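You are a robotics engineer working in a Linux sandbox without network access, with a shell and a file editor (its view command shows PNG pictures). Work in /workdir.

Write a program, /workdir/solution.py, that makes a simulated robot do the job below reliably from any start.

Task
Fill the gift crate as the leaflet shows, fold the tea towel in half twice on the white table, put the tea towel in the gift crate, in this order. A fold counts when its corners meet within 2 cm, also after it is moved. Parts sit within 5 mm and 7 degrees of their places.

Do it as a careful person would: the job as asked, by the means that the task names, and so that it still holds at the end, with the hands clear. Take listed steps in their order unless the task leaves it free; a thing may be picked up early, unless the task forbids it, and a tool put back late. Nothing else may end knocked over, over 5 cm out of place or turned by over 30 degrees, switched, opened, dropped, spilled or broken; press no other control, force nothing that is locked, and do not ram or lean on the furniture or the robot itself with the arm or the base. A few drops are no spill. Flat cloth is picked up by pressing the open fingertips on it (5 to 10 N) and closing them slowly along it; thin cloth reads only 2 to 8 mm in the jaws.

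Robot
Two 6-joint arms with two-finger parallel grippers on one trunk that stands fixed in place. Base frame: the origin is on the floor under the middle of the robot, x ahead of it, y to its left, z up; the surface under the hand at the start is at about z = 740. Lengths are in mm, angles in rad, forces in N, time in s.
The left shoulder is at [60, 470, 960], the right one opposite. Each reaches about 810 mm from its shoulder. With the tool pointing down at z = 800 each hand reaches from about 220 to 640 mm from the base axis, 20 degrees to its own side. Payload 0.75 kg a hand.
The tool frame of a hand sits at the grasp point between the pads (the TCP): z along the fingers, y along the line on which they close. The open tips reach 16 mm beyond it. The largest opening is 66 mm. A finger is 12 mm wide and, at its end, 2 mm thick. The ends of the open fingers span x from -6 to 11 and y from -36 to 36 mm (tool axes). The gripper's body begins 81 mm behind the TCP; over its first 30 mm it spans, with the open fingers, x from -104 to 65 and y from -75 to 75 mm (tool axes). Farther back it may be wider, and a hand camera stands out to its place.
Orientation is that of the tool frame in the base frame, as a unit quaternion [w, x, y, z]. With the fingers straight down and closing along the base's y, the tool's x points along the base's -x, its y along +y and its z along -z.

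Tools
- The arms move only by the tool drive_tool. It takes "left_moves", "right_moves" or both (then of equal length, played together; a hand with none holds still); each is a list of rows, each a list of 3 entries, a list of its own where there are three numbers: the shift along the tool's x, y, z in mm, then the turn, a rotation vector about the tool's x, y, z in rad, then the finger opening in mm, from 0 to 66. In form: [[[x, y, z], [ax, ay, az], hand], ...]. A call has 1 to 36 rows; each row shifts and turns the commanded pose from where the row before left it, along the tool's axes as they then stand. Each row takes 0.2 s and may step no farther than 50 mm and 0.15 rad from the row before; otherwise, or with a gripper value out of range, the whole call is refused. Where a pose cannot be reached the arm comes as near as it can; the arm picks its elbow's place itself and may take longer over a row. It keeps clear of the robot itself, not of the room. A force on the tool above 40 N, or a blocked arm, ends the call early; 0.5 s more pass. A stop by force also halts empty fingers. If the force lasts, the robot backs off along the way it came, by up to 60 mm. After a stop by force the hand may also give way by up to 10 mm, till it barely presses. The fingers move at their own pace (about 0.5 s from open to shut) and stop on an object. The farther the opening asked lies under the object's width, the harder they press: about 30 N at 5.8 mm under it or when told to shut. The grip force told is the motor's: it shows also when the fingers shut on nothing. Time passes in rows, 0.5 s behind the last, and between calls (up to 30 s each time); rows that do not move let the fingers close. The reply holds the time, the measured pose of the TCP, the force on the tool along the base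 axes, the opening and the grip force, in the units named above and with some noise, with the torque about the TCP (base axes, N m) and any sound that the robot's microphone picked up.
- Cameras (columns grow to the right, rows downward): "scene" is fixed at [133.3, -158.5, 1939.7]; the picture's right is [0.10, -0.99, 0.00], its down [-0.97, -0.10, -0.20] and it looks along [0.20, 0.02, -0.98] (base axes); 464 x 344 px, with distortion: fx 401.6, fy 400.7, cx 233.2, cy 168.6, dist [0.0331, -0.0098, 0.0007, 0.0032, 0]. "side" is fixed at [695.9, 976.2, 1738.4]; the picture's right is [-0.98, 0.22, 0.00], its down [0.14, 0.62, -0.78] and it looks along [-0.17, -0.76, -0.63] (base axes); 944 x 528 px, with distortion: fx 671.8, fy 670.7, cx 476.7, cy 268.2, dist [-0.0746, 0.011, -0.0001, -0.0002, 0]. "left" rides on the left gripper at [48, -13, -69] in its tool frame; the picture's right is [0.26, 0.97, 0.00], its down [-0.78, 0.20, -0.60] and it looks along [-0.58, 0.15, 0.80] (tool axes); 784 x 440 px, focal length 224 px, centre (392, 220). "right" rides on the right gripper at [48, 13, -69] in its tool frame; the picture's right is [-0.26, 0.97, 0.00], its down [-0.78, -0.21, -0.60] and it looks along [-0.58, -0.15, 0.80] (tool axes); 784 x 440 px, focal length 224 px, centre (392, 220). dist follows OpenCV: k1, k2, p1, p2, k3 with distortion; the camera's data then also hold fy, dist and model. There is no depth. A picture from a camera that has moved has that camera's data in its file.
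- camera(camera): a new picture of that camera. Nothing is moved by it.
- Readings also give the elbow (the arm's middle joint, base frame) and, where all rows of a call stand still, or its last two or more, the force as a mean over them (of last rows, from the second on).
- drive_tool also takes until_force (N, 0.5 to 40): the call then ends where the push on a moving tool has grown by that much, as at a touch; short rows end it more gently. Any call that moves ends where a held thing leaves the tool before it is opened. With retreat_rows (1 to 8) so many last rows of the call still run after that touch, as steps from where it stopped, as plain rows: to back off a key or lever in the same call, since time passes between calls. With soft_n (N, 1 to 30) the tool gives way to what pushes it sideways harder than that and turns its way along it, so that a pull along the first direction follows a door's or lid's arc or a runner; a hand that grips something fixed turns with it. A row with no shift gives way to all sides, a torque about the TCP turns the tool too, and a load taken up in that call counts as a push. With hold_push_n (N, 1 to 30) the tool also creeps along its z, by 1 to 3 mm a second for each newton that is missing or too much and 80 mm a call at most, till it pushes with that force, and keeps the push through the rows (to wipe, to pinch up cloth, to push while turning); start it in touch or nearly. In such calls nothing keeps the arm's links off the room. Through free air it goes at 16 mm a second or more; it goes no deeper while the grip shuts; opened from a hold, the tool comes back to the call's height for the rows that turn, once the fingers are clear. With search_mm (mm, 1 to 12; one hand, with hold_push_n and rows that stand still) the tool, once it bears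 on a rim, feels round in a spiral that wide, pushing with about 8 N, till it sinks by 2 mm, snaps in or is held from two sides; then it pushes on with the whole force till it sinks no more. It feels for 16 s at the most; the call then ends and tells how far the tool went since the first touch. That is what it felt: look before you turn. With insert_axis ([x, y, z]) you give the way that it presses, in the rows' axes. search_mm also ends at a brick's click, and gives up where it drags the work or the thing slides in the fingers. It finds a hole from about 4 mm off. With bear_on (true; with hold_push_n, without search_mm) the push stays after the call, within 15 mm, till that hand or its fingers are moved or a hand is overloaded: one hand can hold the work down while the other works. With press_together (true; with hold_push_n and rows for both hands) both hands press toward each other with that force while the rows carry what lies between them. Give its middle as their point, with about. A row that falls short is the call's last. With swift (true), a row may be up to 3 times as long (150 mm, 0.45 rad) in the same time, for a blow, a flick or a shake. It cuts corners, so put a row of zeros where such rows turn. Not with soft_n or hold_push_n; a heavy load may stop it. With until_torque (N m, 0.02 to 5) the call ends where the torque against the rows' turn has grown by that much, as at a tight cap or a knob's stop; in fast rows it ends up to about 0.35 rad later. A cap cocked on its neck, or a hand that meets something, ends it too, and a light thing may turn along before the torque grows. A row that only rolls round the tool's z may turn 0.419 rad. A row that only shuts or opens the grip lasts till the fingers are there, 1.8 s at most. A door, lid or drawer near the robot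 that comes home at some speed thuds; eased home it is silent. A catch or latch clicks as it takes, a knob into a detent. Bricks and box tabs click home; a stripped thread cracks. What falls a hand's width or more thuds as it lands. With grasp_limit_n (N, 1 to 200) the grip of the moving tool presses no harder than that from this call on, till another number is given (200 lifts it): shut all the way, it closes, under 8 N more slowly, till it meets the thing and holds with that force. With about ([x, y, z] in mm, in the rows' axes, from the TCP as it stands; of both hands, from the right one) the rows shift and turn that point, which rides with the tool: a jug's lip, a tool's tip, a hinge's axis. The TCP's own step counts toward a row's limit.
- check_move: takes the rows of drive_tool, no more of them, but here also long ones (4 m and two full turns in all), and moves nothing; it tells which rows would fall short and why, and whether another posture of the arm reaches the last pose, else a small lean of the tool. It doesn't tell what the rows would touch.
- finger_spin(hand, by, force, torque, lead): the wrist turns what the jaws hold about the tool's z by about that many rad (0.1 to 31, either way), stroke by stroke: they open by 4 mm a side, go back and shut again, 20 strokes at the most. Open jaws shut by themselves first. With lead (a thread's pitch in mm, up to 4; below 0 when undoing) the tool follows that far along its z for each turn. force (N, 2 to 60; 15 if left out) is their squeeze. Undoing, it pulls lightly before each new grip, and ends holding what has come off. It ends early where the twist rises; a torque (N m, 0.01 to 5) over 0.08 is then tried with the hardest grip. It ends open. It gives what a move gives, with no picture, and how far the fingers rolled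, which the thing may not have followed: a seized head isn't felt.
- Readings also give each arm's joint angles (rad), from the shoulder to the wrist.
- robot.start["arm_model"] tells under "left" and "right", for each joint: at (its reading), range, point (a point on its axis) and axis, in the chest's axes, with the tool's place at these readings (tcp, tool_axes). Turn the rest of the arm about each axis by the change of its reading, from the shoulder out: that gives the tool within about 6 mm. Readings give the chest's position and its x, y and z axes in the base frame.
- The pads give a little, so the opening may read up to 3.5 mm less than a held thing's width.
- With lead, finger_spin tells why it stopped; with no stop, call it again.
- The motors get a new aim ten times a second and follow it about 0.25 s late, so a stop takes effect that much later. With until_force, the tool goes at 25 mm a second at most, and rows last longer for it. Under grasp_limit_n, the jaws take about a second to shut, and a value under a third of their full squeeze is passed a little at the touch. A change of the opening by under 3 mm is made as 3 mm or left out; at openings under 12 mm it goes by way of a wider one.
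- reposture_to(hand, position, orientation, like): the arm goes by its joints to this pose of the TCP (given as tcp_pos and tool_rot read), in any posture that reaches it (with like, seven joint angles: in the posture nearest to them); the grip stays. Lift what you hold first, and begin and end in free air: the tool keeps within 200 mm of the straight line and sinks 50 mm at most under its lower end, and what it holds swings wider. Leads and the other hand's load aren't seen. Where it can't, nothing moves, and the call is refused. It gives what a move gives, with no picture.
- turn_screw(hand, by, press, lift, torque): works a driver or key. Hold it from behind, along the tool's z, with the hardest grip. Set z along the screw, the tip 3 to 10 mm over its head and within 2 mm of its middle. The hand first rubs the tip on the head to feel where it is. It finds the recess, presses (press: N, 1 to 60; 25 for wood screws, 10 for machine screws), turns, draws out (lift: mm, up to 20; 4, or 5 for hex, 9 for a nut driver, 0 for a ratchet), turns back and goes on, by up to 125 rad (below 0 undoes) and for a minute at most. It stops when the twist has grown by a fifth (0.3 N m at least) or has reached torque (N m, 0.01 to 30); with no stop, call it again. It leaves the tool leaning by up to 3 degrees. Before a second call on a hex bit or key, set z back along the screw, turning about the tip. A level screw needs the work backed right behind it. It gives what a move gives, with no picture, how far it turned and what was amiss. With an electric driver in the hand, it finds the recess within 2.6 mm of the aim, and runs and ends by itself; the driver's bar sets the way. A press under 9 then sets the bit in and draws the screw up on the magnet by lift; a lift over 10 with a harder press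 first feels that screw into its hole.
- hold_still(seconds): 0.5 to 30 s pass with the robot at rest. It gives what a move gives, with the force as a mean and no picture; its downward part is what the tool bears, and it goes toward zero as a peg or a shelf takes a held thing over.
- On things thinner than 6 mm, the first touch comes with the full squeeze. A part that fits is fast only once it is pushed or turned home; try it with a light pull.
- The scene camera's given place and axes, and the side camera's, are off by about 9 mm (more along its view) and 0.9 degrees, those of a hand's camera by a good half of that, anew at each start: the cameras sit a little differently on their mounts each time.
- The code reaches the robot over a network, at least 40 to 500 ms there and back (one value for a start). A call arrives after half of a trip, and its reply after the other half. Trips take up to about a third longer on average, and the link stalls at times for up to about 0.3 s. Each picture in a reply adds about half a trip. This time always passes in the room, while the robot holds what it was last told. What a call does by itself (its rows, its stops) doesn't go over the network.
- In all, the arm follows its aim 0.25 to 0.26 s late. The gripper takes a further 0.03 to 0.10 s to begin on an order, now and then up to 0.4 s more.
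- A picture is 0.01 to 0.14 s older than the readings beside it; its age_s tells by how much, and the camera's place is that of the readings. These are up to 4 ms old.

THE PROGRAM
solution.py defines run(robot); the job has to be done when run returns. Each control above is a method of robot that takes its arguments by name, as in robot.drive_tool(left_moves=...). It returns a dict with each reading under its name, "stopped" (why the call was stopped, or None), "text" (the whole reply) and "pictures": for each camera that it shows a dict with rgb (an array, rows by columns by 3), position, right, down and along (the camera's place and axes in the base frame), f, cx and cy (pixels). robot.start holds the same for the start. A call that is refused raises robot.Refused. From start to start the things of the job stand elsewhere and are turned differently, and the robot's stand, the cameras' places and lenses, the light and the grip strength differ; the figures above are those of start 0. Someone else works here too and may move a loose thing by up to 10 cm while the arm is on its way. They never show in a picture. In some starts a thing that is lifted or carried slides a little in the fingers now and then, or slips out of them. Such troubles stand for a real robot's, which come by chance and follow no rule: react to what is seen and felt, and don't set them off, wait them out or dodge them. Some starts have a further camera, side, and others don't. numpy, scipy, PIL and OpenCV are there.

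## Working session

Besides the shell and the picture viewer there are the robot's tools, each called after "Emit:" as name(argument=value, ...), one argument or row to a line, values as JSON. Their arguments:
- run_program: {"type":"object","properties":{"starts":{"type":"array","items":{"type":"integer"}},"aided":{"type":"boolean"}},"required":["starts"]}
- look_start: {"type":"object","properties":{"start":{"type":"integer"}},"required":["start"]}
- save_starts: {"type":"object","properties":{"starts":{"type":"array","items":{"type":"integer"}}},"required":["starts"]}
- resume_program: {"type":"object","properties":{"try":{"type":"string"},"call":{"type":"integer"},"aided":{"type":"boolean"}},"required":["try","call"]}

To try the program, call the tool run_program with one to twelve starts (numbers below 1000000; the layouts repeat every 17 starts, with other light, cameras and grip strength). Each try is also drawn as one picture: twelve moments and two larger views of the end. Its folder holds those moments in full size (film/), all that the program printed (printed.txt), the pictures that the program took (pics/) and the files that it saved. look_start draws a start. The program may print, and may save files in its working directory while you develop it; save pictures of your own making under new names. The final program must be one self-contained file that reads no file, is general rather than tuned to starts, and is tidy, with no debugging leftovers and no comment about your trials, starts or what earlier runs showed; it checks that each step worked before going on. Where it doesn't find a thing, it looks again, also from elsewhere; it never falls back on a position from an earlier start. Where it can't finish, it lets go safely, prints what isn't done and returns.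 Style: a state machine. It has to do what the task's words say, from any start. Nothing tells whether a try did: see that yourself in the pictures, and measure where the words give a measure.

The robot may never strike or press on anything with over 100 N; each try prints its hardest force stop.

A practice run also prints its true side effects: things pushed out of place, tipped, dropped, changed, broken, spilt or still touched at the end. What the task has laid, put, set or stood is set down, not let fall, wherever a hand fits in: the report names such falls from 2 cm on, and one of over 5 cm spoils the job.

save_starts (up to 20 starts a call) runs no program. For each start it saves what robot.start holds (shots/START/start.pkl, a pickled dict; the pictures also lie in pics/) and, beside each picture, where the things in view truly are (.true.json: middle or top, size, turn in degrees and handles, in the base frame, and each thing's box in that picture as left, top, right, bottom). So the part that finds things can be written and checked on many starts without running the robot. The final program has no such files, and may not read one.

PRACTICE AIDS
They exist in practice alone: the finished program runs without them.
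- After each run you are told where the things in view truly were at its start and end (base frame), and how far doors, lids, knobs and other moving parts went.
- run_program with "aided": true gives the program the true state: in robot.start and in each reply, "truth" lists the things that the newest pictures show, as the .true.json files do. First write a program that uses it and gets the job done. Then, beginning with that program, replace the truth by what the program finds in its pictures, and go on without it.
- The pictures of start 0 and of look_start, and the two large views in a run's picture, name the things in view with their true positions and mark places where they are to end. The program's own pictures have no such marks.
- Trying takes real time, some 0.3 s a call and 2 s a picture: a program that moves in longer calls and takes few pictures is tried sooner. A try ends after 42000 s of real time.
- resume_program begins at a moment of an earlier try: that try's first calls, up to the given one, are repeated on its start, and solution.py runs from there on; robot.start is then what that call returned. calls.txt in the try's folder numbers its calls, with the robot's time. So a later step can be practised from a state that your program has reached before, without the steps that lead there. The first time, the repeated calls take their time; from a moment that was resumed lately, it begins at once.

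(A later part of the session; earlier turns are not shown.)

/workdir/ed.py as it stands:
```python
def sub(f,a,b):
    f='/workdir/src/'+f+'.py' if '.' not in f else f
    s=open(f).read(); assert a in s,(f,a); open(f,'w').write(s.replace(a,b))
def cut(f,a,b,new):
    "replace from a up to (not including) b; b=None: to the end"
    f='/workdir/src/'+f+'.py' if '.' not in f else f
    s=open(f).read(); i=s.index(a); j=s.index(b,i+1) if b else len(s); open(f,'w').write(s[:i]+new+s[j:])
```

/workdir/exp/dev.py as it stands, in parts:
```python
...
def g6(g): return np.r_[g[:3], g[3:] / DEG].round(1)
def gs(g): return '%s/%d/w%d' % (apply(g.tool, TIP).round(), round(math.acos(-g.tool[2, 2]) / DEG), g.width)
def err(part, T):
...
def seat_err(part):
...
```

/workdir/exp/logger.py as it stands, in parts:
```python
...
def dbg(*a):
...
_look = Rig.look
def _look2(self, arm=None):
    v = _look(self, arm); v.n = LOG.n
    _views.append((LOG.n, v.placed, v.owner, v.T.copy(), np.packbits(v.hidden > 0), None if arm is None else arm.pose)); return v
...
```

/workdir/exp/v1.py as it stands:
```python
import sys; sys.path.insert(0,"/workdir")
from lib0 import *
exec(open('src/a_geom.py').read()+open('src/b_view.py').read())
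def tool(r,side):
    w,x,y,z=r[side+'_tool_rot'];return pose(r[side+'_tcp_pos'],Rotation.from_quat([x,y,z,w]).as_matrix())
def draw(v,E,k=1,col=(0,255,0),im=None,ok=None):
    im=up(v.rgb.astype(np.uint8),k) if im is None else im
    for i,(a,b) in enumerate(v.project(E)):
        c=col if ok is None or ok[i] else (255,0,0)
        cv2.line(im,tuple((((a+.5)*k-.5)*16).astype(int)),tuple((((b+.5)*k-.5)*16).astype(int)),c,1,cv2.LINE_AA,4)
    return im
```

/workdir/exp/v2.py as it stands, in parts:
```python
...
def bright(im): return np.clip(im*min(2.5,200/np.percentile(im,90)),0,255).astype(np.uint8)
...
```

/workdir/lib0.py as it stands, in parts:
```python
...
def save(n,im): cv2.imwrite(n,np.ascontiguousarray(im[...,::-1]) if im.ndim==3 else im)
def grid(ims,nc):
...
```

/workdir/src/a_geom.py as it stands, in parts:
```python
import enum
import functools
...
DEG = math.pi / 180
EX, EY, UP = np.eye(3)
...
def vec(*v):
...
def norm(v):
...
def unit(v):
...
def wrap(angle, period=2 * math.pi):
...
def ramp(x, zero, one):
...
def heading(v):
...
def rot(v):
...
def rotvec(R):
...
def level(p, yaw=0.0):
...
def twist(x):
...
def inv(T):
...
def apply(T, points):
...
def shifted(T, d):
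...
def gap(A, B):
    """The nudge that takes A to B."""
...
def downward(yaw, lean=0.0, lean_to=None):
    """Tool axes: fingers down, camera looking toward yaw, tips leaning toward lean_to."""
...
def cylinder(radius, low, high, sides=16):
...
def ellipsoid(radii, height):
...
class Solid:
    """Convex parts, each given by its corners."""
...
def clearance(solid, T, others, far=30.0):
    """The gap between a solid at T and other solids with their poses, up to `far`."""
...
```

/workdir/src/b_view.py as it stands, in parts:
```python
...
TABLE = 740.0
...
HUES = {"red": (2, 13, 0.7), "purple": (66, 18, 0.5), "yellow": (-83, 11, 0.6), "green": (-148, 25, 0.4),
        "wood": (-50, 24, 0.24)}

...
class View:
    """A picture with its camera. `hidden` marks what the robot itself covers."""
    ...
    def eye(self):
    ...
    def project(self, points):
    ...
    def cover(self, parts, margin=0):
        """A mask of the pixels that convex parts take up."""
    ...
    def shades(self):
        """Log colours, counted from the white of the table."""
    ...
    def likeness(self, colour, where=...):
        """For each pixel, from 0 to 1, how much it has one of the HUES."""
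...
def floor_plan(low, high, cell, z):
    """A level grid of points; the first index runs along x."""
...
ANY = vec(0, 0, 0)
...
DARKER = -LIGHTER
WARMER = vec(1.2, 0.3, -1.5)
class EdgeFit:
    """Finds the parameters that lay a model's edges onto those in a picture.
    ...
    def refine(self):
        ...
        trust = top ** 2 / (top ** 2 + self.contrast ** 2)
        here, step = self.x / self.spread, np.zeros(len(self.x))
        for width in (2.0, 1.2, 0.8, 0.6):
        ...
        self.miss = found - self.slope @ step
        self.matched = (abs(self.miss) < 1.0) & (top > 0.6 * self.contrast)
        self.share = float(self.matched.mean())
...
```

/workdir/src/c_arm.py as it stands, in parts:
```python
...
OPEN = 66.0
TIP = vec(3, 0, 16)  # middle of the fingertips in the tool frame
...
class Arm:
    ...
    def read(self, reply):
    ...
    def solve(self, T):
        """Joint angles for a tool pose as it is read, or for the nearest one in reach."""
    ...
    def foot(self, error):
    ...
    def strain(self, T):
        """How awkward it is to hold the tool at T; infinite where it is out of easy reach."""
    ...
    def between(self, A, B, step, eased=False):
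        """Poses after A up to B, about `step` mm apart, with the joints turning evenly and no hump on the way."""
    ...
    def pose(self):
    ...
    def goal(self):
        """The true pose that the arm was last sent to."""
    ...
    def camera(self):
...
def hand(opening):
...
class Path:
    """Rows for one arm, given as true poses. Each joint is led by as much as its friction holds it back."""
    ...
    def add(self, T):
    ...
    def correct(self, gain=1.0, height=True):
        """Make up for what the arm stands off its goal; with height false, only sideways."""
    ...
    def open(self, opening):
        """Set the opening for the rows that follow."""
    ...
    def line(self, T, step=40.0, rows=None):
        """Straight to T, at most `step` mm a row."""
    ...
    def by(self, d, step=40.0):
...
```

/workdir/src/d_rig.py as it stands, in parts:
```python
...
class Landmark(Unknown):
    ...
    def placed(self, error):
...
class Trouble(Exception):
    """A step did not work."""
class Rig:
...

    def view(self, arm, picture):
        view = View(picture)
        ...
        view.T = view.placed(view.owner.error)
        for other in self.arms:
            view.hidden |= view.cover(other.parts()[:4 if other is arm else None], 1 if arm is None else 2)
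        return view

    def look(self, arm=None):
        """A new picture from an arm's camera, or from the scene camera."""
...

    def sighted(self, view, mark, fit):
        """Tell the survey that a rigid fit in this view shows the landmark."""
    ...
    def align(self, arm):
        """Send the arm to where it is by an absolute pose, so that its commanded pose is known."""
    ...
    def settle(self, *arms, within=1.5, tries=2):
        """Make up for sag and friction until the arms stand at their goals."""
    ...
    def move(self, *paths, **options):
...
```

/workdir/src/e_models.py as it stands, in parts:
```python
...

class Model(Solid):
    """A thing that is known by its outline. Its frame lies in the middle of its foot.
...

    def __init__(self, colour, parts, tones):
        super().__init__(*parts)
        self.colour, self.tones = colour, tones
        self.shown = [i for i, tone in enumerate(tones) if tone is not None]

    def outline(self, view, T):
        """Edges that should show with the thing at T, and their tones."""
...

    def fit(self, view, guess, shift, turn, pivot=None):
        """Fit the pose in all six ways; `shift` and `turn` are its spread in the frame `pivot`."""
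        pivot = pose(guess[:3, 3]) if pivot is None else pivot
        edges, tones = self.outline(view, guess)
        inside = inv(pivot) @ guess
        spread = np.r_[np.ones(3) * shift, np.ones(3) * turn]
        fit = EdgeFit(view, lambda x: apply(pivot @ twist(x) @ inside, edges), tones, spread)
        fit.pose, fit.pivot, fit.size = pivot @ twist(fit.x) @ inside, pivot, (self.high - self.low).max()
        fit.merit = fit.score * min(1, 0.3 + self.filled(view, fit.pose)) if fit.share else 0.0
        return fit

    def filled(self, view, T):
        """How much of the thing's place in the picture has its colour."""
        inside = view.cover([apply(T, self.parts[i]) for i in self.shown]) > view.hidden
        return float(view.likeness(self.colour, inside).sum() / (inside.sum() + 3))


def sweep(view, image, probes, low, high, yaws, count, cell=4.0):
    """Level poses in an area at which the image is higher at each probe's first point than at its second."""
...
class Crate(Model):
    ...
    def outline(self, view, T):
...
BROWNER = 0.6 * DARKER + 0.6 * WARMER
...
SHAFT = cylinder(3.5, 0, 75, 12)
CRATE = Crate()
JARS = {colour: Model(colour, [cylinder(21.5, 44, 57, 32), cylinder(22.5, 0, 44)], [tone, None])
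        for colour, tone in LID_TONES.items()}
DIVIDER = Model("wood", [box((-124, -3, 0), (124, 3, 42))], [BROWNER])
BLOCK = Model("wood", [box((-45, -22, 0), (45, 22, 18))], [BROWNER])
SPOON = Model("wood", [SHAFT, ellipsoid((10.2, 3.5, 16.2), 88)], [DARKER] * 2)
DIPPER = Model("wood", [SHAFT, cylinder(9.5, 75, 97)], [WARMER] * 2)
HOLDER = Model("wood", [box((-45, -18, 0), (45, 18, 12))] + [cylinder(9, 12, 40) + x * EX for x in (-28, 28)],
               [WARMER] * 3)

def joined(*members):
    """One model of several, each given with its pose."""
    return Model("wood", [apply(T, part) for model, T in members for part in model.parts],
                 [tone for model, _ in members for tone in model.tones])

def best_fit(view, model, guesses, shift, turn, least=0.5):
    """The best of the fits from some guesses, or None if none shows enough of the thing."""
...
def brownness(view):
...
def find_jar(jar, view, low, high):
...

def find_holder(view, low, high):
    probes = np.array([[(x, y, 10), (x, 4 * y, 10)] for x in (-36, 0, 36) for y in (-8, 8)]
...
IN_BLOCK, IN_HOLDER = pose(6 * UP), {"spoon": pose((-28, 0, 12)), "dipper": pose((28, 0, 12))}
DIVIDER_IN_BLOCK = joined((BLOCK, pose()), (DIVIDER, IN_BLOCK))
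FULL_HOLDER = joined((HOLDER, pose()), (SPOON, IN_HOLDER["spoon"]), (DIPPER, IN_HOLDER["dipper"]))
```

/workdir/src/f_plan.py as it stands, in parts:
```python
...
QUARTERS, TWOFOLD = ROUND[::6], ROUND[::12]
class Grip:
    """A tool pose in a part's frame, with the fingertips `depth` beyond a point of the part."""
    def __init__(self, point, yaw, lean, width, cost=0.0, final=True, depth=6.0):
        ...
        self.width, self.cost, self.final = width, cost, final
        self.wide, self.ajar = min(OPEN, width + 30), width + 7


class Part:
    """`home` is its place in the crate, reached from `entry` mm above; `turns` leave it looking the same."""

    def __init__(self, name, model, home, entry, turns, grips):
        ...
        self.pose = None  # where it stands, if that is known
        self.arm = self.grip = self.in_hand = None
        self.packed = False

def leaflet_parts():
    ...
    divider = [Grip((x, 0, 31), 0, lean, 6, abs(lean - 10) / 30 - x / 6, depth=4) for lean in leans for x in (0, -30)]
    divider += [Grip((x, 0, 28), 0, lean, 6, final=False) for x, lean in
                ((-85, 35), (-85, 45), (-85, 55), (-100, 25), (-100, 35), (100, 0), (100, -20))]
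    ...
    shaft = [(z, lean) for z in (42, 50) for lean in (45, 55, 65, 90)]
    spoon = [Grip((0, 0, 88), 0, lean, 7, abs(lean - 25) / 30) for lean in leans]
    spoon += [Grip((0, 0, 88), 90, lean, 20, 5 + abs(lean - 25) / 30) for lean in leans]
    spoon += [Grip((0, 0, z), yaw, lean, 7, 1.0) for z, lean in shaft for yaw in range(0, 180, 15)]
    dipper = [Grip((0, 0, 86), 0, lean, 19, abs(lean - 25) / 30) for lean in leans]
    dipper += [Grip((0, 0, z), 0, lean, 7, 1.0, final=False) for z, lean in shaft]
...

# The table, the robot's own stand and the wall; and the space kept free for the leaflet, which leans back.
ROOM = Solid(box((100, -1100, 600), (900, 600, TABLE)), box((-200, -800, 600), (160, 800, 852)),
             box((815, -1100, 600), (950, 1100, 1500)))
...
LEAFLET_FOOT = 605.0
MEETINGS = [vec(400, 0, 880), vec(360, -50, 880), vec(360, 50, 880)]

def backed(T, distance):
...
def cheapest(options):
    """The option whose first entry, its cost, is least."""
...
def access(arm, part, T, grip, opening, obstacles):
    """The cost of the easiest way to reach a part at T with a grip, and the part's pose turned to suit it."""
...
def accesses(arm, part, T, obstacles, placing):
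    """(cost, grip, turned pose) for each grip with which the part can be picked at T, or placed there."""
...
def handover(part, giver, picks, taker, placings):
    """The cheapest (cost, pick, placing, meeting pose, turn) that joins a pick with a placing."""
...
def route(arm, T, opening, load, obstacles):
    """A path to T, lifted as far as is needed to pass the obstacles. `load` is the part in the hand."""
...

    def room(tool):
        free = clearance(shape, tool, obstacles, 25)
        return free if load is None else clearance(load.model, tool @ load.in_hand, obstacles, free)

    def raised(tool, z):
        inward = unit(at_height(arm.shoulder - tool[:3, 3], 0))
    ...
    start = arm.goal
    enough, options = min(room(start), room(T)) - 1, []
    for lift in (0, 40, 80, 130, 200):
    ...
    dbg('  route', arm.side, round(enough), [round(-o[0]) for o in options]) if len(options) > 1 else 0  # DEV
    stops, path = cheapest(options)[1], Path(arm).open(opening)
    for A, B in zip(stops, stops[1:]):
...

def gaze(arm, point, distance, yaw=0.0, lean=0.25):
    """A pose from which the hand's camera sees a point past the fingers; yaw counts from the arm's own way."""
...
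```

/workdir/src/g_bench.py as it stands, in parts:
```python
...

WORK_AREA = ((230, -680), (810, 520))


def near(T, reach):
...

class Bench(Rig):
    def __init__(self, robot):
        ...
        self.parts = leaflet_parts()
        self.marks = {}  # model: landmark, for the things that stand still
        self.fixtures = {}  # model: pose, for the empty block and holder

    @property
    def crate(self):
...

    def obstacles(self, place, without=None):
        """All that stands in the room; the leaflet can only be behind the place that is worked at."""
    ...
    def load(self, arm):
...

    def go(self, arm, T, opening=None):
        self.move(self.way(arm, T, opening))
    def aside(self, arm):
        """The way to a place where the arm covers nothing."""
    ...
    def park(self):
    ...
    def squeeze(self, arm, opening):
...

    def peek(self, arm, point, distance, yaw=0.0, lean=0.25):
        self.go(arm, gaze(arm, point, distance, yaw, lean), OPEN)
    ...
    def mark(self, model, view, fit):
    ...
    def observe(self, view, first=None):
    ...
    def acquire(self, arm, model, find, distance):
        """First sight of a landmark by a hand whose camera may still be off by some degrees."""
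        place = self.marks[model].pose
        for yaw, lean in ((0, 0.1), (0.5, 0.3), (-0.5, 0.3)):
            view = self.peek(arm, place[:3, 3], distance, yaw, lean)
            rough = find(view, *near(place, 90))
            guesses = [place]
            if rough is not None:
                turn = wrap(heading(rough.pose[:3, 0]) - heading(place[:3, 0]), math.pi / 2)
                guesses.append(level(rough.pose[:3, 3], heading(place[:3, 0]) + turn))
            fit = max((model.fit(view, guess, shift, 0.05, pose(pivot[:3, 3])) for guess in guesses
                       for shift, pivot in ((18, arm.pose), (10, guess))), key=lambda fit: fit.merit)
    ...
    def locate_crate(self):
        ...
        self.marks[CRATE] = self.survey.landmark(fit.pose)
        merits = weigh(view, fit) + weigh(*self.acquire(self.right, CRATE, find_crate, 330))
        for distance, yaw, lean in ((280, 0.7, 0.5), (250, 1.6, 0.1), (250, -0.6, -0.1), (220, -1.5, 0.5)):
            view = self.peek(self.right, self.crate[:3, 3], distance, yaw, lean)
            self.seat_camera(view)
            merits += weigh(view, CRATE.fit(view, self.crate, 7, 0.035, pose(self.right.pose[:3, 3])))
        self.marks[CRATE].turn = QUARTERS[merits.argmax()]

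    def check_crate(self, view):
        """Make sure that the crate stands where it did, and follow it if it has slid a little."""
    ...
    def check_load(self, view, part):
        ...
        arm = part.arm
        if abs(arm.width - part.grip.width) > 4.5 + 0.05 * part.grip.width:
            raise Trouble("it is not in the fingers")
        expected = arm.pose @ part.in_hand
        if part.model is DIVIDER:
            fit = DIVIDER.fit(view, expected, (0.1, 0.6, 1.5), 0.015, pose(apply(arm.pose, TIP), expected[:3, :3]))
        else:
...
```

View /workdir/tmp/a.png

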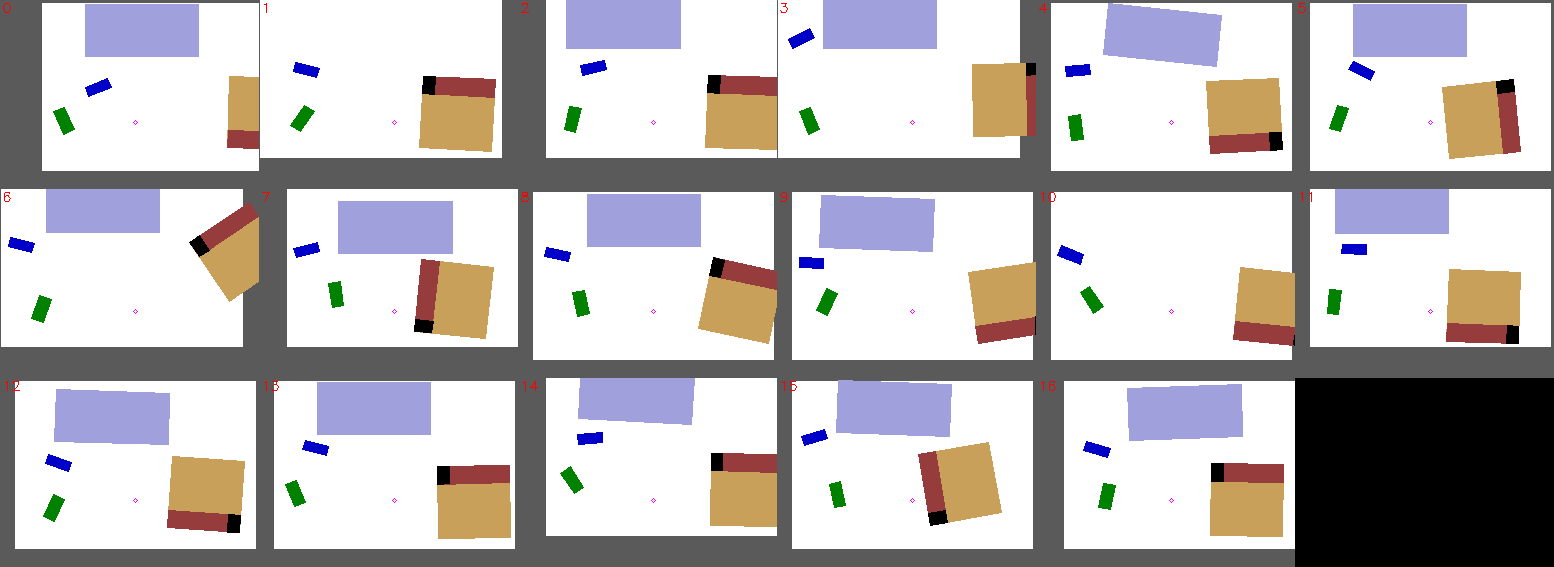

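```bash
cd /workdir
python3 - <<'E'
from ed import *
# edge fit: swell nuisance
cut('b_view','        here, step = self.x / self.spread, np.zeros(len(self.x))','        self.matched =','''        # Blur lets a thing seem to swell or shrink, which is one more unknown.
        slope, here = np.c_[self.slope, np.full(self.count, 0.3)], np.r_[self.x / self.spread, 0]
        step = np.zeros(len(here))
        for width in (2.0, 1.2, 0.8, 0.6):
            weight = trust / (1 + ((found - slope @ step) / width) ** 2) ** 2 / 0.5 ** 2
            info = (slope.T * weight) @ slope
            step = np.linalg.solve(info + np.eye(len(here)), slope.T @ (weight * found) - here)
        self.x = (here + step)[:-1] * self.spread
        info = info - np.outer(info[-1], info[-1]) / (info[-1, -1] + 1)
        self.info = info[:-1, :-1] / np.outer(self.spread, self.spread)
        self.miss = found - slope @ step
''')
cut('e_models','    def fit(self, view, guess','    def filled','''    def fit(self, view, guess, shift, turn, pivot=None):
        return self.refit(view, Belief(guess, shift, turn, pivot))

    def refit(self, view, belief):
        """Fit the pose in all six ways. The result can serve as the belief for a further view."""
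        edges, tones = self.outline(view, belief.pose)
        pivot, root = belief.pivot, belief.root
        inside = inv(pivot) @ belief.pose
        fit = EdgeFit(view, lambda u: apply(pivot @ twist(root @ u) @ inside, edges), tones, np.ones(6))
        fit.root = np.linalg.cholesky(root @ np.linalg.inv(np.eye(6) + fit.info / 6) @ root.T + np.diag(DRIFT ** 2))
        fit.x, fit.info = root @ fit.x, np.linalg.inv(root).T @ fit.info @ np.linalg.inv(root)
        fit.pose, fit.pivot, fit.size = pivot @ twist(fit.x) @ inside, pivot, (self.high - self.low).max()
        fit.merit = fit.score * min(1, 0.3 + self.filled(view, fit.pose)) if fit.share else 0.0
        return fit

''')
sub('e_models','''has its colour."""
''','''has its colour."""
        if self.colour is None:
            return 1.0
''')
sub('e_models','class Model(Solid):','''DRIFT = np.r_[0.7, 0.7, 0.7, vec(0.2, 0.2, 0.2) * DEG]  # how far two views of a still thing may disagree


class Belief:
    """A pose, with the spread of its error in the frame `pivot`."""

    def __init__(self, T, shift, turn, pivot=None):
        self.pose, self.pivot = T, pose(T[:3, 3]) if pivot is None else pivot
        self.root = np.diag(np.r_[np.ones(3) * shift, np.ones(3) * turn])


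class Model(Solid):''')
sub('e_models','''SPOON = Model("wood", [SHAFT, ellipsoid((10.2, 3.5, 16.2), 88)], [DARKER] * 2)
DIPPER = Model("wood", [SHAFT, cylinder(9.5, 75, 97)], [WARMER] * 2)''','''SPOON = Model(None, [SHAFT, ellipsoid((10.2, 2, 16.2), 88)], [DARKER, ANY])
DIPPER = Model("wood", [SHAFT, cylinder(9.5, 75, 97)], [ANY] * 2)''')
sub('e_models','''

def joined(''','''

def printed(*corners):
    """A patch on the leaflet, its corners given to the right of its middle and up from its foot."""
    return [up * unit((0.51, 0, 1)) + vec(depth, -right, 0) for right, up in corners for depth in (0, 0.5)]


# The leaflet with its stand, and the lower row of its pictures, which no shelf hides.
LEAFLET = Model("wood", [[(x, y, z) for x, z in ((-2, 0), (134, 268), (195, 0)) for y in (-212, 212)],
                         printed((83, 14), (185, 14), (185, 118), (83, 118)),
                         printed((-62, 28), (38, 12), (62, 95), (-38, 108)),
                         printed((-183, 22), (-103, 8), (-88, 70), (-163, 82))], [None] + [BROWNER] * 3)


def joined(''')
sub('e_models','''def find_holder(''','''def find_leaflet(view, low, high):
    pairs = [((inner, up), (outer, up)) for inner, outer in ((172, 198), (96, 70), (25, 66), (-40, -74), (-160, -196))
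             for up in (35, 55)] + [((right, 32), (right, 2)) for right in (-125, 10, 105, 165)]
    probes = np.array([printed(*pair)[::2] for pair in pairs]).round()
    guesses = sweep(view, brownness(view), probes, (520, low[1]), high, np.arange(-21, 22, 3) * DEG, 5)
    return best_fit(view, LEAFLET, guesses, (6, 6, 3), (0.01, 0.02, 0.03), 0.25)


def find_holder(''')
E
cat > tmp/d2.py <<'E'
exec(open('exp/v2.py').read())
import time
LF=pickle.load(open('tmp/leaf.pkl','rb'));LAY=pickle.load(open('tmp/lay.pkl','rb'))
class RB: pass
for s in range(20):
    r=RB();r.start,th=load(s);rig=Rig(r);v=rig.view(None,r.start['pictures']['scene'])
    f=find_leaflet(v,*WORK_AREA);g=find_jar(JARS['green'],v,*WORK_AREA);o=g.pose[:2,3]-th['chutney jar']['centre'][:2] if g else 0
    t=LF.get(s%17);h=find_holder(v,*WORK_AREA)
    print(s,f and (round(f.merit,2),(f.pose[:2,3]-o-(apply(level(t['centre'],(t['yaw']+90)*DEG),(-96,0,0))[:2] if t else 0)).round(),round(heading(f.pose[:3,0])/DEG),t and t['yaw']+90),h and (round(h.merit,2),(h.pose[:2,3]-o-LAY[s%17]['H'][:2,3]).round(),round(gap(h.pose,LAY[s%17]['H'])[5]/DEG)))
E
python3 tmp/d2.py
```

```text
Traceback (most recent call last):
  File "/workdir/tmp/d2.py", line 7, in <module>
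    f=find_leaflet(v,*WORK_AREA);g=find_jar(JARS['green'],v,*WORK_AREA);o=g.pose[:2,3]-th['chutney jar']['centre'][:2] if g else 0
  File "src/e_models.py", line 202, in find_leaflet
    return best_fit(view, LEAFLET, guesses, (6, 6, 3), (0.01, 0.02, 0.03), 0.25)
  File "src/e_models.py", line 165, in best_fit
    fit = model.fit(view, guess, shift, turn)
          ^^^^^^^^^
AttributeError: 'Solid' object has no attribute 'fit'
```

```bash
cd /workdir && python3 - <<'E'
from ed import *
cut('f_plan','    divider += [Grip','    jar = [','''    divider += [Grip((x, 0, 28), 0, lean, 6, abs(x) / 30, final=False) for x, lean in
                [*itertools.product((-55, -70, -85), (35, 45, 55)), (-100, 25), (70, -35), (85, -20), (100, 0)]]
''')
sub('f_plan','Grip((0, 0, 88), 0, lean, 7, abs(lean - 25) / 30)','Grip((0, 0, 86), 0, lean, 4, abs(lean - 30) / 20)')
sub('f_plan','Grip((0, 0, 86), 0, lean, 19, abs(lean - 25) / 30)','Grip((0, 0, 86), 0, lean, 19, abs(lean - 30) / 20)')
sub('f_plan','''[Grip((0, 0, z), yaw, lean, 7, 1.0) for z, lean in shaft for yaw in range(0, 180, 15)]''','''[Grip((0, 0, z), yaw, lean, 7, 1 + abs(yaw - 90) / 60) for z, lean in shaft for yaw in range(0, 180, 15)]''')
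cut('f_plan',"# The table, the robot's own",'ROOM =',"# The table, the robot's own stand and the wall.\n")
cut('f_plan','LEAFLET = ','MEETINGS','')
cut('f_plan','    def room(tool):','    def raised','''    def room(tool):
        carried = [(shape, tool)] + ([] if load is None else [(load.model, tool @ load.in_hand)])
        return np.array([min(clearance(*body, [obstacle], 22) for body in carried) for obstacle in obstacles])

''')
cut('f_plan','    enough, options = min(','    stops, path =','''    enough, options = np.minimum(room(start), room(T)) - 2, []
    for lift in (0, 25, 50, 85, 130, 200):
        z = min(start[2, 3], T[2, 3]) + lift
        stops = [start, raised(start, z), raised(T, z), T]
        least = np.min([room(tool) for A, B in zip(stops, stops[1:]) for tool in arm.between(A, B, 30)], 0)
        lack = (np.maximum(enough - least, 0) * (1 + 9 * ramp(least, 12, 0))).sum()
        options.append((lack + lift / 12, stops))
        if lack < 2:
            break
    dbg('  route', arm.side, [round(o[0]) for o in options]) if len(options) > 1 else 0  # DEV
''')
sub('f_plan','def gaze(','''def side_look(arm, tool, obstacles):
    """A pose from which the hand's camera sees what lies between the fingertips at `tool` from one side."""
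    def cost(T):
        return arm.strain(T) + 20 * ramp(clearance(hand(OPEN), T, obstacles), 25, 5)
    poses = [backed(tool @ pose(TIP, rot(angle * EX)) @ pose(-TIP), 95) for angle in (-0.55, 0.55)]
    least, T = cheapest((cost(T), T) for T in poses)
    return T if least < 12 else None


def gaze(''')

sub('g_bench','''        self.marks = {}  # model: landmark, for the things that stand still
        self.fixtures = {}  # model: pose, for the empty block and holder
''','''        self.block = Part("block", BLOCK, (0, 0), 0, TWOFOLD,
                          [Grip((0, 0, 13), 0, lean, 44, abs(lean - 20) / 30) for lean in (0, 15, 30)])
        self.marks = {}  # model: landmark, for the things that stand still
        self.fixtures = {}  # model: pose, for the holder and the leaflet
        self.heap = None  # the room that the crumpled towel takes up
        self.edges = None  # the table's near x and its left y
''')
cut('g_bench','    def obstacles(self','    def go(self','''    def other(self, arm):
        return self.left if arm is self.right else self.right

    def load(self, arm):
        return next((part for part in self.parts + [self.block] if part.arm is arm), None)

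    def things(self, without=None):
        """The rigid things on the table, each with its pose."""
        found = list(self.fixtures.items())
        found += [(part.model, part.pose) for part in self.parts + [self.block]
                  if part.pose is not None and part is not without and not part.packed]
        if CRATE in self.marks:
            found += [(CRATE, self.crate)] + [(part.model, self.crate @ part.home) for part in self.parts if part.packed]
        return found

    def obstacles(self, without=None):
        return [(ROOM, pose())] + self.things(without)

    def surroundings(self, arm):
        """All that an arm has to pass: the obstacles, the towel, and the other hand with its load."""
        other = self.other(arm)
        found, load = self.obstacles() + [(hand(round(other.width)), other.pose)], self.load(other)
        found += [] if self.heap is None else [(self.heap, pose())]
        return found + ([] if load is None else [(load.model, other.pose @ load.in_hand)])

    def free_space(self, things):
        """For each point of FLOOR, how far it is from these things and from the table's edges."""
        free = ((FLOOR[..., 0] > self.edges[0]) & (FLOOR[..., 1] < self.edges[1])).astype(np.uint8)
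        for solid, T in things:
            cells = (apply(T, solid.points) - FLOOR[0, 0])[:, 1::-1] / CELL
            cv2.fillConvexPoly(free, cv2.convexHull(cells.round().astype(np.int32)), 0)
        return ndimage.distance_transform_edt(free) * CELL

    def way(self, arm, T, opening=None):
        return route(arm, T, arm.opening if opening is None else opening, self.load(arm), self.surroundings(arm))

''')
sub('g_bench','WORK_AREA = ((230, -680), (810, 520))\n','WORK_AREA, CELL = ((190, -680), (810, 520)), 3.0\nFLOOR = floor_plan(*WORK_AREA, CELL, TABLE)\n')
sub('g_bench','class Bench(Rig):','''def table_edges(view):
    """Where the white table ends toward the robot, and on the left."""
    light = np.nan_to_num(view.read(view.shades.min(-1), FLOOR), nan=-3)
    x, y = FLOOR[:, 0, 0], FLOOR[0, :, 1]
    along_x = np.percentile(light[:, abs(y) < 330], 70, axis=1)
    along_y = np.percentile(light[abs(x - 460) < 150], 70, axis=0)
    rise, fall = (ndimage.gaussian_filter1d(np.exp(profile), 2, order=1) for profile in (along_x, along_y))
    return x[(rise * (x < 340)).argmax()], y[(fall * (y > 250)).argmin()]


def towel_patch(view, plan=FLOOR, cell=CELL):
    """The largest patch of red checks on a level grid of points, as a mask."""
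    red = (np.nan_to_num(view.read(view.likeness("checks"), plan)) > 0.5).astype(np.uint8)
    disc = cv2.getStructuringElement(cv2.MORPH_ELLIPSE, (2 * round(17 / cell) + 1,) * 2)
    labels, count = ndimage.label(cv2.morphologyEx(red, cv2.MORPH_CLOSE, disc, borderValue=0))
    sizes = np.bincount(labels.ravel(), minlength=2)[1:] * cell ** 2
    return ndimage.binary_fill_holes(labels == sizes.argmax() + 1) & (sizes.max() > 2500)


class Bench(Rig):''')
sub('b_view','''"wood": (-50, 24, 0.24)}''','''"wood": (-50, 24, 0.24), "checks": (0, 20, 0.26)}''')
cut('g_bench','        place = self.marks[model].pose\n        for yaw, lean','            fit = max(','''        place = self.marks[model].pose
        for yaw, lean in ((0, 0.1), (0.5, 0.3), (-0.5, 0.3)):
            view = self.peek(arm, place[:3, 3], distance, yaw, lean)
            rough = find(view, *near(place, 90))
            guesses = [place]
            if rough is not None:
                turn = wrap(heading(rough.pose[:3, 0]) - heading(place[:3, 0]), math.pi / 2)
                guesses.append(level(rough.pose[:3, 3], heading(place[:3, 0]) + turn))
''')
sub('g_bench','''        merits = weigh(view, fit) + weigh(*self.acquire(self.right, CRATE, find_crate, 330))
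''','''        merits = weigh(view, fit)
        self.marks[CRATE].turn = QUARTERS[merits.argmax()]
        merits += weigh(*self.acquire(self.right, CRATE, find_crate, 330))
''')
sub('g_bench','''        self.marks[CRATE].turn = QUARTERS[merits.argmax()]

''','''            self.marks[CRATE].turn = QUARTERS[merits.argmax()]

''')
sub('g_bench','(0.1, 0.6, 1.5), 0.015, pose(apply(arm.pose, TIP), expected[:3, :3]))','''(0.1, 0.6, 0.5), (0.015, 0.05, 0.015),
                              pose(apply(arm.pose, TIP), expected[:3, :3]))''')
sub('g_bench','''        if abs(arm.width - part.grip.width) > 4.5 + 0.05 * part.grip.width:
''','''        if not part.grip.fits(arm.width):
''')
sub('f_plan','''width + 7

''','''width + 7

    def fits(self, width):
        return max(self.width - 4.5, 1.2) < width < self.width + 3.5

''')
E
cat > src/h_fill.py <<'E'


# --------------------------------------------------------------------------
# Filling the crate. Each step returns the state that follows it.
# --------------------------------------------------------------------------

State = enum.Enum("State", "SURVEY NEXT_PART FIND_PART PICK CARRY HAND_OVER SET_ASIDE PLACE CHECK_PART RESCUE_PART "
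                           "MAKE_ROOM LIFT_TOWEL TAKE_DIAGONAL TAKE_EDGE SPREAD FIRST_FOLD SECOND_FOLD STOW "
                           "RESCUE_TOWEL TIDY INSPECT DONE GIVE_UP")


class Packer:
    def __init__(self, bench):
        self.bench = bench
        self.left, self.right = bench.arms
        self.part = None

    def survey(self):
        """Find all the things, and calibrate the arms and the scene camera on them."""
        bench = self.bench
        for arm in bench.arms:
            bench.align(arm)
        bench.park()
        above = bench.look()
        finders = {DIVIDER_IN_BLOCK: find_divider, FULL_HOLDER: find_holder, LEAFLET: find_leaflet}
        finders.update({jar: functools.partial(find_jar, jar) for jar in JARS.values()})
        for model, find in finders.items():
            fit = find(above, *WORK_AREA)
            bench.mark(model, *((above, fit) if fit else bench.search(find)))
        self.note_places(above)
        bench.locate_crate()
        bench.move(bench.aside(self.right))
        view, fit = bench.acquire(self.left, DIVIDER_IN_BLOCK, find_divider, 300)
        bench.sighted(view, bench.marks[DIVIDER_IN_BLOCK], fit)
        bench.recognise(view, FULL_HOLDER, 7, 0.03)
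        bench.observe(bench.peek(self.left, fit.pose[:3, 3], 260, 0.9, 0.5), DIVIDER_IN_BLOCK)
        for yaw, lean in ((-1.6, 0.3), (-0.9, 0.0)):
            bench.go(self.left, pose((400, 80, 930), downward(yaw, lean)))
            bench.observe(bench.look(self.left), CRATE)
        self.note_places(above)
        return State.NEXT_PART

    def note_places(self, above):
        bench = self.bench
        above.T = above.placed(bench.scene.error)
        bench.edges = table_edges(above)
        heap = FLOOR[towel_patch(above, FLOOR + 20 * UP)][::5]
        bench.heap = Solid(np.vstack([heap, (heap + heap.mean(0)) / 2 + 55 * UP])) if len(heap) else None
        bench.block.pose, holder = bench.marks[DIVIDER_IN_BLOCK].pose, bench.marks[FULL_HOLDER].pose
        bench.fixtures.update({HOLDER: holder, LEAFLET: bench.marks[LEAFLET].pose})
        for part in bench.parts:
            if part.model is DIVIDER:
                part.pose = bench.block.pose @ IN_BLOCK
            else:
                part.pose = holder @ IN_HOLDER[part.name] if part.name in IN_HOLDER else bench.marks[part.model].pose
        dbg('places', *[err(p, p.pose)[:2] for p in bench.parts], vec(*bench.edges), bench.marks[LEAFLET].pose[:2, 3], heap.mean(0))  # DEV

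    def next_part(self):
        self.part = next((part for part in self.bench.parts if not part.packed), None)
        if self.part is None:
            return State.MAKE_ROOM
        return State.FIND_PART if self.part.pose is None else State.PICK

    def find_part(self):
        raise RuntimeError("lost")

    def rescue_part(self):
        """After a mishap: rise clear, and go on with the part if it is still held."""
        bench, part = self.bench, self.part
        if part.arm is not None and not part.grip.fits(part.arm.width):
            part.last, part.arm = part.arm.pose @ part.in_hand, None
        elif part.pose is not None:
            part.last, part.pose = part.pose, None
        for arm in bench.arms:
            if arm is not part.arm:
                bench.squeeze(arm, max(arm.opening, arm.width + 10))
                bench.withdraw(arm, 45 * -arm.goal[:3, 2])
        if part.arm is None:
            return State.FIND_PART
        bench.withdraw(part.arm, 45 * UP)
        bench.check_load(bench.look(part.arm), part)
        return State.CARRY

    def ways(self, arm, part, T, placing=False):
        return accesses(arm, part, T, self.bench.obstacles(part), placing)

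    def placings(self, part):
        return self.ways(self.right, part, self.bench.crate @ part.home, True)

    def best_pick(self, part, T, placings):
        """(cost, arm, grip, turned pose) for the best way to get a part from T into the crate without setting it down."""
        direct = cheapest((pick[0] + placing[0], self.right, *pick[1:]) for pick in self.ways(self.right, part, T)
                          for placing in placings if pick[1] is placing[1])
        if direct[1] is not None or part.model in JARS.values():
            return direct
        cost, pick = handover(part, self.left, self.ways(self.left, part, T), self.right, placings)[:2]
        return direct if pick is None else (cost, self.left, *pick[1:])

    def sight(self, arm, part, belief):
        """What is known of the part's pose after a look with the hand's camera."""
        fit = part.model.refit(self.bench.look(arm, alone=True), belief)
        dbg('  sight', part.name, fit.count, fit.merit, g6(fit.x), 'err', err(part, fit.pose))  # DEV
        if fit.merit < 0.4:
            raise Trouble("it is not where it was")
        return fit

    def close_in(self, arm, part, grip, T, shift, turn):
        """Guide the hand onto a part that is expected at T, and shut it. Gives the part's pose in the hand."""
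        bench = self.bench
        belief = Belief(T, shift, turn, T @ pose(part.model.high * UP / 2))
        oblique = side_look(arm, T @ grip.tool, bench.surroundings(arm)) if grip.width < 30 else None
        if oblique is not None:
            bench.go(arm, oblique, OPEN)
            with contextlib.suppress(Trouble):
                belief = self.sight(arm, part, belief)
        bench.go(arm, backed(belief.pose @ grip.tool, 65), OPEN)
        belief = self.sight(arm, part, belief)
        bench.move(Path(arm).open(grip.wide).line(backed(belief.pose @ grip.tool, 28), 25))
        bench.settle(arm, tries=1)
        T = self.sight(arm, part, belief).pose
        bench.move(Path(arm).line(backed(T @ grip.tool, 24)).line(T @ grip.tool, 12))
        bench.settle(arm, within=2.0, tries=1)
        bench.squeeze(arm, 0)
        dbg('  closed', arm.width, g6(gap(T @ grip.tool, arm.pose)))  # DEV
        if not grip.fits(arm.width):
            raise Trouble("the fingers missed it")
        held = inv(arm.pose) @ T
        return shifted(held, -EY * apply(held @ grip.tool, TIP)[1])

    def take(self, part, arm, grip, T):
        bench = self.bench
        dbg('pick', part.name, arm.side, gs(grip))  # DEV
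        if norm(bench.other(arm).pose[:3, 3] - T[:3, 3]) < 450:
            bench.move(bench.aside(bench.other(arm)))
        part.in_hand = self.close_in(arm, part, grip, T, vec(7, 7, 2), vec(0.015, 0.015, 0.02))
        part.arm, part.grip, part.pose = arm, grip, None
        for model in [model for model in bench.marks if part.model in model.members]:
            del bench.marks[model]
        bench.move(Path(arm).by(8 * UP).by(40 * UP, 14))
        bench.check_load(bench.look(arm), part)

    def pick(self):
        part = self.part
        choice = self.best_pick(part, part.pose, self.placings(part))
        if choice[1] is None:
            choice = cheapest((cost, arm, grip, T) for arm in self.bench.arms
                              for cost, grip, T in self.ways(arm, part, part.pose))
        if choice[1] is None:
            raise Trouble("no hand can take it")
        self.take(part, *choice[1:])
        return State.CARRY

    def carry(self):
        """Choose how the part gets from the hand that holds it to its place."""
        part, placings = self.part, self.placings(self.part)
        if part.arm is self.right and any(placing[1] is part.grip for placing in placings):
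            return State.PLACE
        if part.arm is self.left and part.model not in JARS.values():
            return State.HAND_OVER
        return State.SET_ASIDE

    def hand_over(self):
        bench, part, giver, taker = self.bench, self.part, self.left, self.right
        plan = handover(part, giver, [(0, part.grip)], taker, self.placings(part))
        if plan[1] is None:
            return State.SET_ASIDE
        _, _, (_, grip, _), T, turn = plan
        dbg('hand over', gs(grip), plan[0], T[:3, 3], heading(T[:3, 0]), heading(turn[:3, 0]))  # DEV
        bench.go(giver, T @ inv(part.in_hand))
        bench.check_load(bench.look(giver), part)
        held = self.close_in(taker, part, grip, giver.pose @ part.in_hand @ turn, 4.0, 0.025)
        bench.squeeze(giver, part.grip.wide)
        part.arm, part.grip, part.in_hand = taker, grip, held
        bench.move(Path(giver).line(backed(giver.goal, 60), 25))
        return State.PLACE

    def free_spots(self, part, wish, reserved=()):
        """Places on the table with room for the part, those nearest to a wish first."""
        bench = self.bench
        room = bench.free_space(bench.things(part) + [(solid, pose()) for solid in (bench.heap, *reserved) if solid])
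        need = np.hypot(*part.model.high[:2]) + 8
        cost = np.where(room > need, np.linalg.norm(FLOOR - wish, axis=-1) + 300 * ramp(room, need + 35, need), np.inf)
        spots, cost = FLOOR[::6, ::6].reshape(-1, 3), cost[::6, ::6].ravel()
        return spots[np.argsort(cost)[:min(np.isfinite(cost).sum(), 80)]]

    def put_down(self, part, T):
        bench, arm = self.bench, part.arm
        seat = T @ inv(part.in_hand)
        bench.go(arm, shifted(seat, 40 * UP))
        bench.move(Path(arm).line(shifted(seat, 8 * UP), 15))
        bench.settle(arm, tries=1)
        bench.move(Path(arm).line(shifted(seat, -2.5 * UP), 3))
        self.let_go(part, T, part.grip.wide)

    def let_go(self, part, T, opening):
        bench, arm = self.bench, part.arm
        bench.squeeze(arm, opening)
        part.arm, part.pose = None, T
        bench.move(Path(arm).line(backed(arm.goal, 25), 12).open(OPEN).line(backed(shifted(arm.goal, 20 * UP), 70)))

    def set_aside(self):
        """Put the part where it can be taken with a better grip, or by the other hand."""
        bench, part, placings = self.bench, self.part, self.placings(self.part)
        for spot in self.free_spots(part, vec(420, -20, TABLE)):
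            T = access(part.arm, part, pose(spot), part.grip, part.grip.wide, bench.obstacles())[1]
            if T is not None and self.best_pick(part, T, placings)[1] is not None:
                dbg('set aside', spot)  # DEV
                self.put_down(part, T)
                return State.PICK
        raise Trouble("there is no room to set it down")

    def thread(self, arm, part, T):
        """Start the divider into its slots: one end first, then that end against the wall, then the other."""
        def held(along, depth, tilt, across=0.0, yaw=0.0):
            end = DIVIDER.high * EX
            return T @ pose(end + (along, across, part.entry - depth), rot((0, tilt, yaw))) @ pose(-end) @ inv(part.in_hand)
        path, tilt = Path(arm), 4 * DEG
        path.line(held(-3.5, -3, tilt), 4)
        for i, depth in enumerate(np.linspace(-3, 8, 31)):
            path.add(held(-3.5, depth, tilt, across=2 * math.sin(i * math.pi / 6)))
        path.line(held(3.5, 8, tilt), 2)
        for i, share in enumerate(np.linspace(1, 0, 31)):
            path.add(held(3.5, 8, share * tilt, yaw=0.01 * math.sin(i * math.pi / 6)))
        self.bench.move(path.line(held(0, 9, 0), 2))
        before = part.in_hand
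        self.bench.check_load(self.bench.look(arm), part)
        tipped = rotvec((inv(before) @ part.in_hand)[:3, :3])[1]
        dbg('  thread', tipped / DEG, g6(gap(arm.goal, arm.pose)), arm.force, seat_err(part))  # DEV
        if abs(tipped) > 2.5 * DEG:
            part.in_hand = part.in_hand @ pose(-4 * np.sign(tipped) * EX)
            raise Trouble("one end has missed its slot")

    def sink(self, arm, part, T):
        """Lower the part to T, stirring it gently where it meets an edge."""
        seat = T @ inv(part.in_hand)
        height, stuck = gap(seat, arm.pose)[2], 0
        while height > 1.0 and stuck < 7:
            press = 5 if height > part.entry - 7 else 14
            low = shifted(seat, max(height - press, -2.5) * UP)
            path = Path(arm).correct(0.8, height=False).line(low, press / 3)
            for i in range(1, 25 if stuck > 1 else 0):
                phase, size = i * math.pi / 12, 0.45 * stuck
                stir = size * vec(1.3 * math.sin(phase), math.sin(4 * phase), 0, 0, 0, 0.006 * math.sin(3 * phase))
                path.add(T @ twist(stir) @ inv(T) @ low)
            self.bench.move(path)
            before, height = height, gap(seat, arm.pose)[2]
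            dbg('  sink', stuck, g6(gap(seat, arm.pose)), arm.force)  # DEV
            stuck = stuck + 1 if height > before - 2 else 0
            if stuck and height < 8:
                return
        if stuck:
            raise Trouble("it does not go in")

    def place(self):
        bench, part, arm = self.bench, self.part, self.right
        cost, turned = access(arm, part, bench.crate @ part.home, part.grip, part.grip.ajar, bench.obstacles())
        if turned is None:
            return State.SET_ASIDE
        home = inv(bench.crate) @ turned
        dbg('place', part.name, cost)  # DEV

        def above(height):
            return shifted(bench.crate @ home, (part.entry + height) * UP) @ inv(part.in_hand)
        bench.move(bench.way(arm, above(25)), bench.aside(self.left))
        for height in (14, 12) if part.model is DIVIDER else (6, 3):
            view = bench.look(arm)
            bench.check_load(view, part)
            view.hidden |= view.cover([apply(arm.pose @ part.in_hand, piece) for piece in part.model.parts], 3)
            bench.check_crate(view)
            bench.move(Path(arm).line(above(height), 10))
            bench.settle(arm, within=0.8)
        if part.model is DIVIDER:
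            self.thread(arm, part, bench.crate @ home)
        self.sink(arm, part, bench.crate @ home)
        self.let_go(part, bench.crate @ home, part.grip.ajar)
        return State.CHECK_PART

    def check_part(self):
        """See that the part sits in its place."""
        bench, part = self.bench, self.part
        view = bench.look(self.right)
        bench.check_crate(view)
        home = bench.crate @ part.home
        fit = part.model.fit(view, home, (2.5, 2.5, 2), 0.02, home @ pose(part.model.high * UP / 2))
        dbg('verify', part.name, fit.count, fit.merit, g6(fit.x), 'true', seat_err(part))  # DEV
        part.packed = True
        return State.NEXT_PART
E
python3 - <<'E'
from ed import *
sub('a_geom','import enum','import collections\nimport contextlib\nimport enum')
sub('e_models','''        self.colour, self.tones = colour, tones
''','''        self.colour, self.tones, self.members = colour, tones, members or [self]
''')
sub('e_models','def __init__(self, colour, parts, tones):','def __init__(self, colour, parts, tones, members=None):')
sub('e_models','for tone in model.tones])','for tone in model.tones], [model for model, _ in members])')
sub('f_plan','''        self.arm = self.grip = self.in_hand = None
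''','''        self.last = None  # where it was before it went astray
        self.arm = self.grip = self.in_hand = None
''')
sub('d_rig','def view(self, arm, picture):','def view(self, arm, picture, alone=False):')
sub('d_rig','        for other in self.arms:\n            view.hidden','        for other in [arm] if alone else self.arms:\n            view.hidden')
cut('d_rig','    def look(self','    def sighted','''    def look(self, arm=None, alone=False):
        """A new picture from an arm's camera, or from the scene camera; `alone` if the other arm hides nothing."""
        name = "scene" if arm is None else arm.side
        return self.view(arm, self.robot.camera(camera=name)["pictures"][name], alone)

''')
sub('/workdir/exp/logger.py','def _look2(self, arm=None):\n    v = _look(self, arm)','def _look2(self, arm=None, alone=False):\n    v = _look(self, arm, alone)')
sub('g_bench','    def peek(self','''    def withdraw(self, arm, d):
        """Go straight by d, as far as that is in reach."""
        ends = [shifted(arm.goal, share * d) for share in (1, 0.6, 0.3)]
        self.move(Path(arm).line(next((T for T in ends if arm.strain(T) < math.inf), ends[-1]), 12))

    def peek(self''')
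E
python3 tmp/d2.py
```

```text
0 (0.81, array([5., 1.]), 0, 0.0) (0.62, array([ 157., -159.]), 36)
1 (0.82, array([683., 148.]), 0, None) (0.89, array([-5.,  7.]), -2)
2 (0.81, array([-2.,  1.]), 0, 0.0) (0.85, array([-6.,  1.]), -2)
3 (0.73, array([6., 2.]), 0, 0.0) (0.8, array([-0.,  0.]), -1)
4 (0.61, array([-1.,  3.]), -6, -6.0) (0.85, array([-0., -1.]), -1)
5 (0.31, array([ 1., -0.]), -2, 0.0) (0.88, array([1., 1.]), 0)
6 (0.8, array([9., 2.]), -2, 0.0) (0.91, array([ 0., -0.]), -2)
7 (0.68, array([3., 1.]), -1, 0.0) (0.87, array([-0.,  1.]), -1)
8 (0.8, array([3., 1.]), -1, 0.0) (0.8, array([-1., -3.]), -1)
9 (0.61, array([3., 9.]), -2, -2.0) (0.8, array([ -0., -10.]), -2)
10 (0.79, array([641.,  65.]), 3, None) (0.91, array([-1., -0.]), -1)
11 (0.82, array([ 8., -1.]), -1, 0.0) (0.87, array([1., 0.]), -2)
12 (0.68, array([ 0., -0.]), -2, -2.0) (0.87, array([-7., -1.]), -3)
13 (0.79, array([3., 4.]), -1, 0.0) (0.92, array([-0., -0.]), 1)
14 (0.79, array([5., 0.]), -4, -3.0) (0.92, array([ 0., -0.]), 0)
15 (0.72, array([8., 3.]), -4, -2.0) (0.89, array([2., 6.]), -1)
16 (0.77, array([-6.,  4.]), 1, 2.0) (0.86, array([-11.,   4.]), -1)
17 (0.81, array([ 8., -2.]), -2, 0.0) (0.91, array([ 6., -1.]), 0)
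18 (0.8, array([683., 144.]), 0, None) (0.91, array([-5., -0.]), -2)
19 (0.79, array([-4.,  3.]), 1, 0.0) (0.93, array([-11.,   4.]), -2)
```

```bash
cd /workdir && ls src && grep -n "def \|^class " src/g_bench.py | head -40 && grep -c "" src/h_fill.py && cat > tmp/sh.py <<'E'
exec(open('exp/v2.py').read())
ims=[]
for s in (0,3,12,13):
    st,th=load(s)
    for c in ('scene','side'):
        if c not in st['pictures']: continue
        v=View(st['pictures'][c]);im=bright(v.rgb)
        for x,z,col in ((500,1350,(255,0,0)),(550,1350,(0,255,0)),(550,1450,(0,0,255)),(600,1450,(255,0,255)),(600,1350,(0,255,255))):
            cv2.polylines(im,[v.project(np.linspace((x,-400,z),(x,350,z),20)).round().astype(np.int32)],False,col)
        ims.append(up(im[:,150:750] if c=='side' else im,300/im.shape[0]))
save('tmp/a.png',grid(ims,4))
E
python3 tmp/sh.py
```

```text
a_geom.py
b_view.py
c_arm.py
d_rig.py
e_models.py
f_plan.py
g_bench.py
h_fill.py
11:def near(T, reach):
15:def standing(T, z=TABLE):
19:def table_edges(view):
29:def towel_patch(view, plan=FLOOR, cell=CELL):
38:class Bench(Rig):
39:    def __init__(self, robot):
50:    def crate(self):
53:    def other(self, arm):
56:    def load(self, arm):
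59:    def things(self, without=None):
68:    def obstacles(self, without=None):
71:    def surroundings(self, arm):
78:    def free_space(self, things):
86:    def way(self, arm, T, opening=None):
89:    def go(self, arm, T, opening=None):
92:    def aside(self, arm):
96:    def park(self):
99:    def squeeze(self, arm, opening):
102:    def withdraw(self, arm, d):
107:    def peek(self, arm, point, distance, yaw=0.0, lean=0.25):
111:    def mark(self, model, view, fit):
115:    def recognise(self, view, model, shift=4.0, turn=0.015):
125:    def observe(self, view, first=None):
133:    def search(self, find, arm=None, last=None):
135:        def views():
152:    def acquire(self, arm, model, find, distance):
169:    def locate_crate(self):
171:        def weigh(view, fit):
191:    def check_crate(self, view):
205:    def check_load(self, view, part):
287
```

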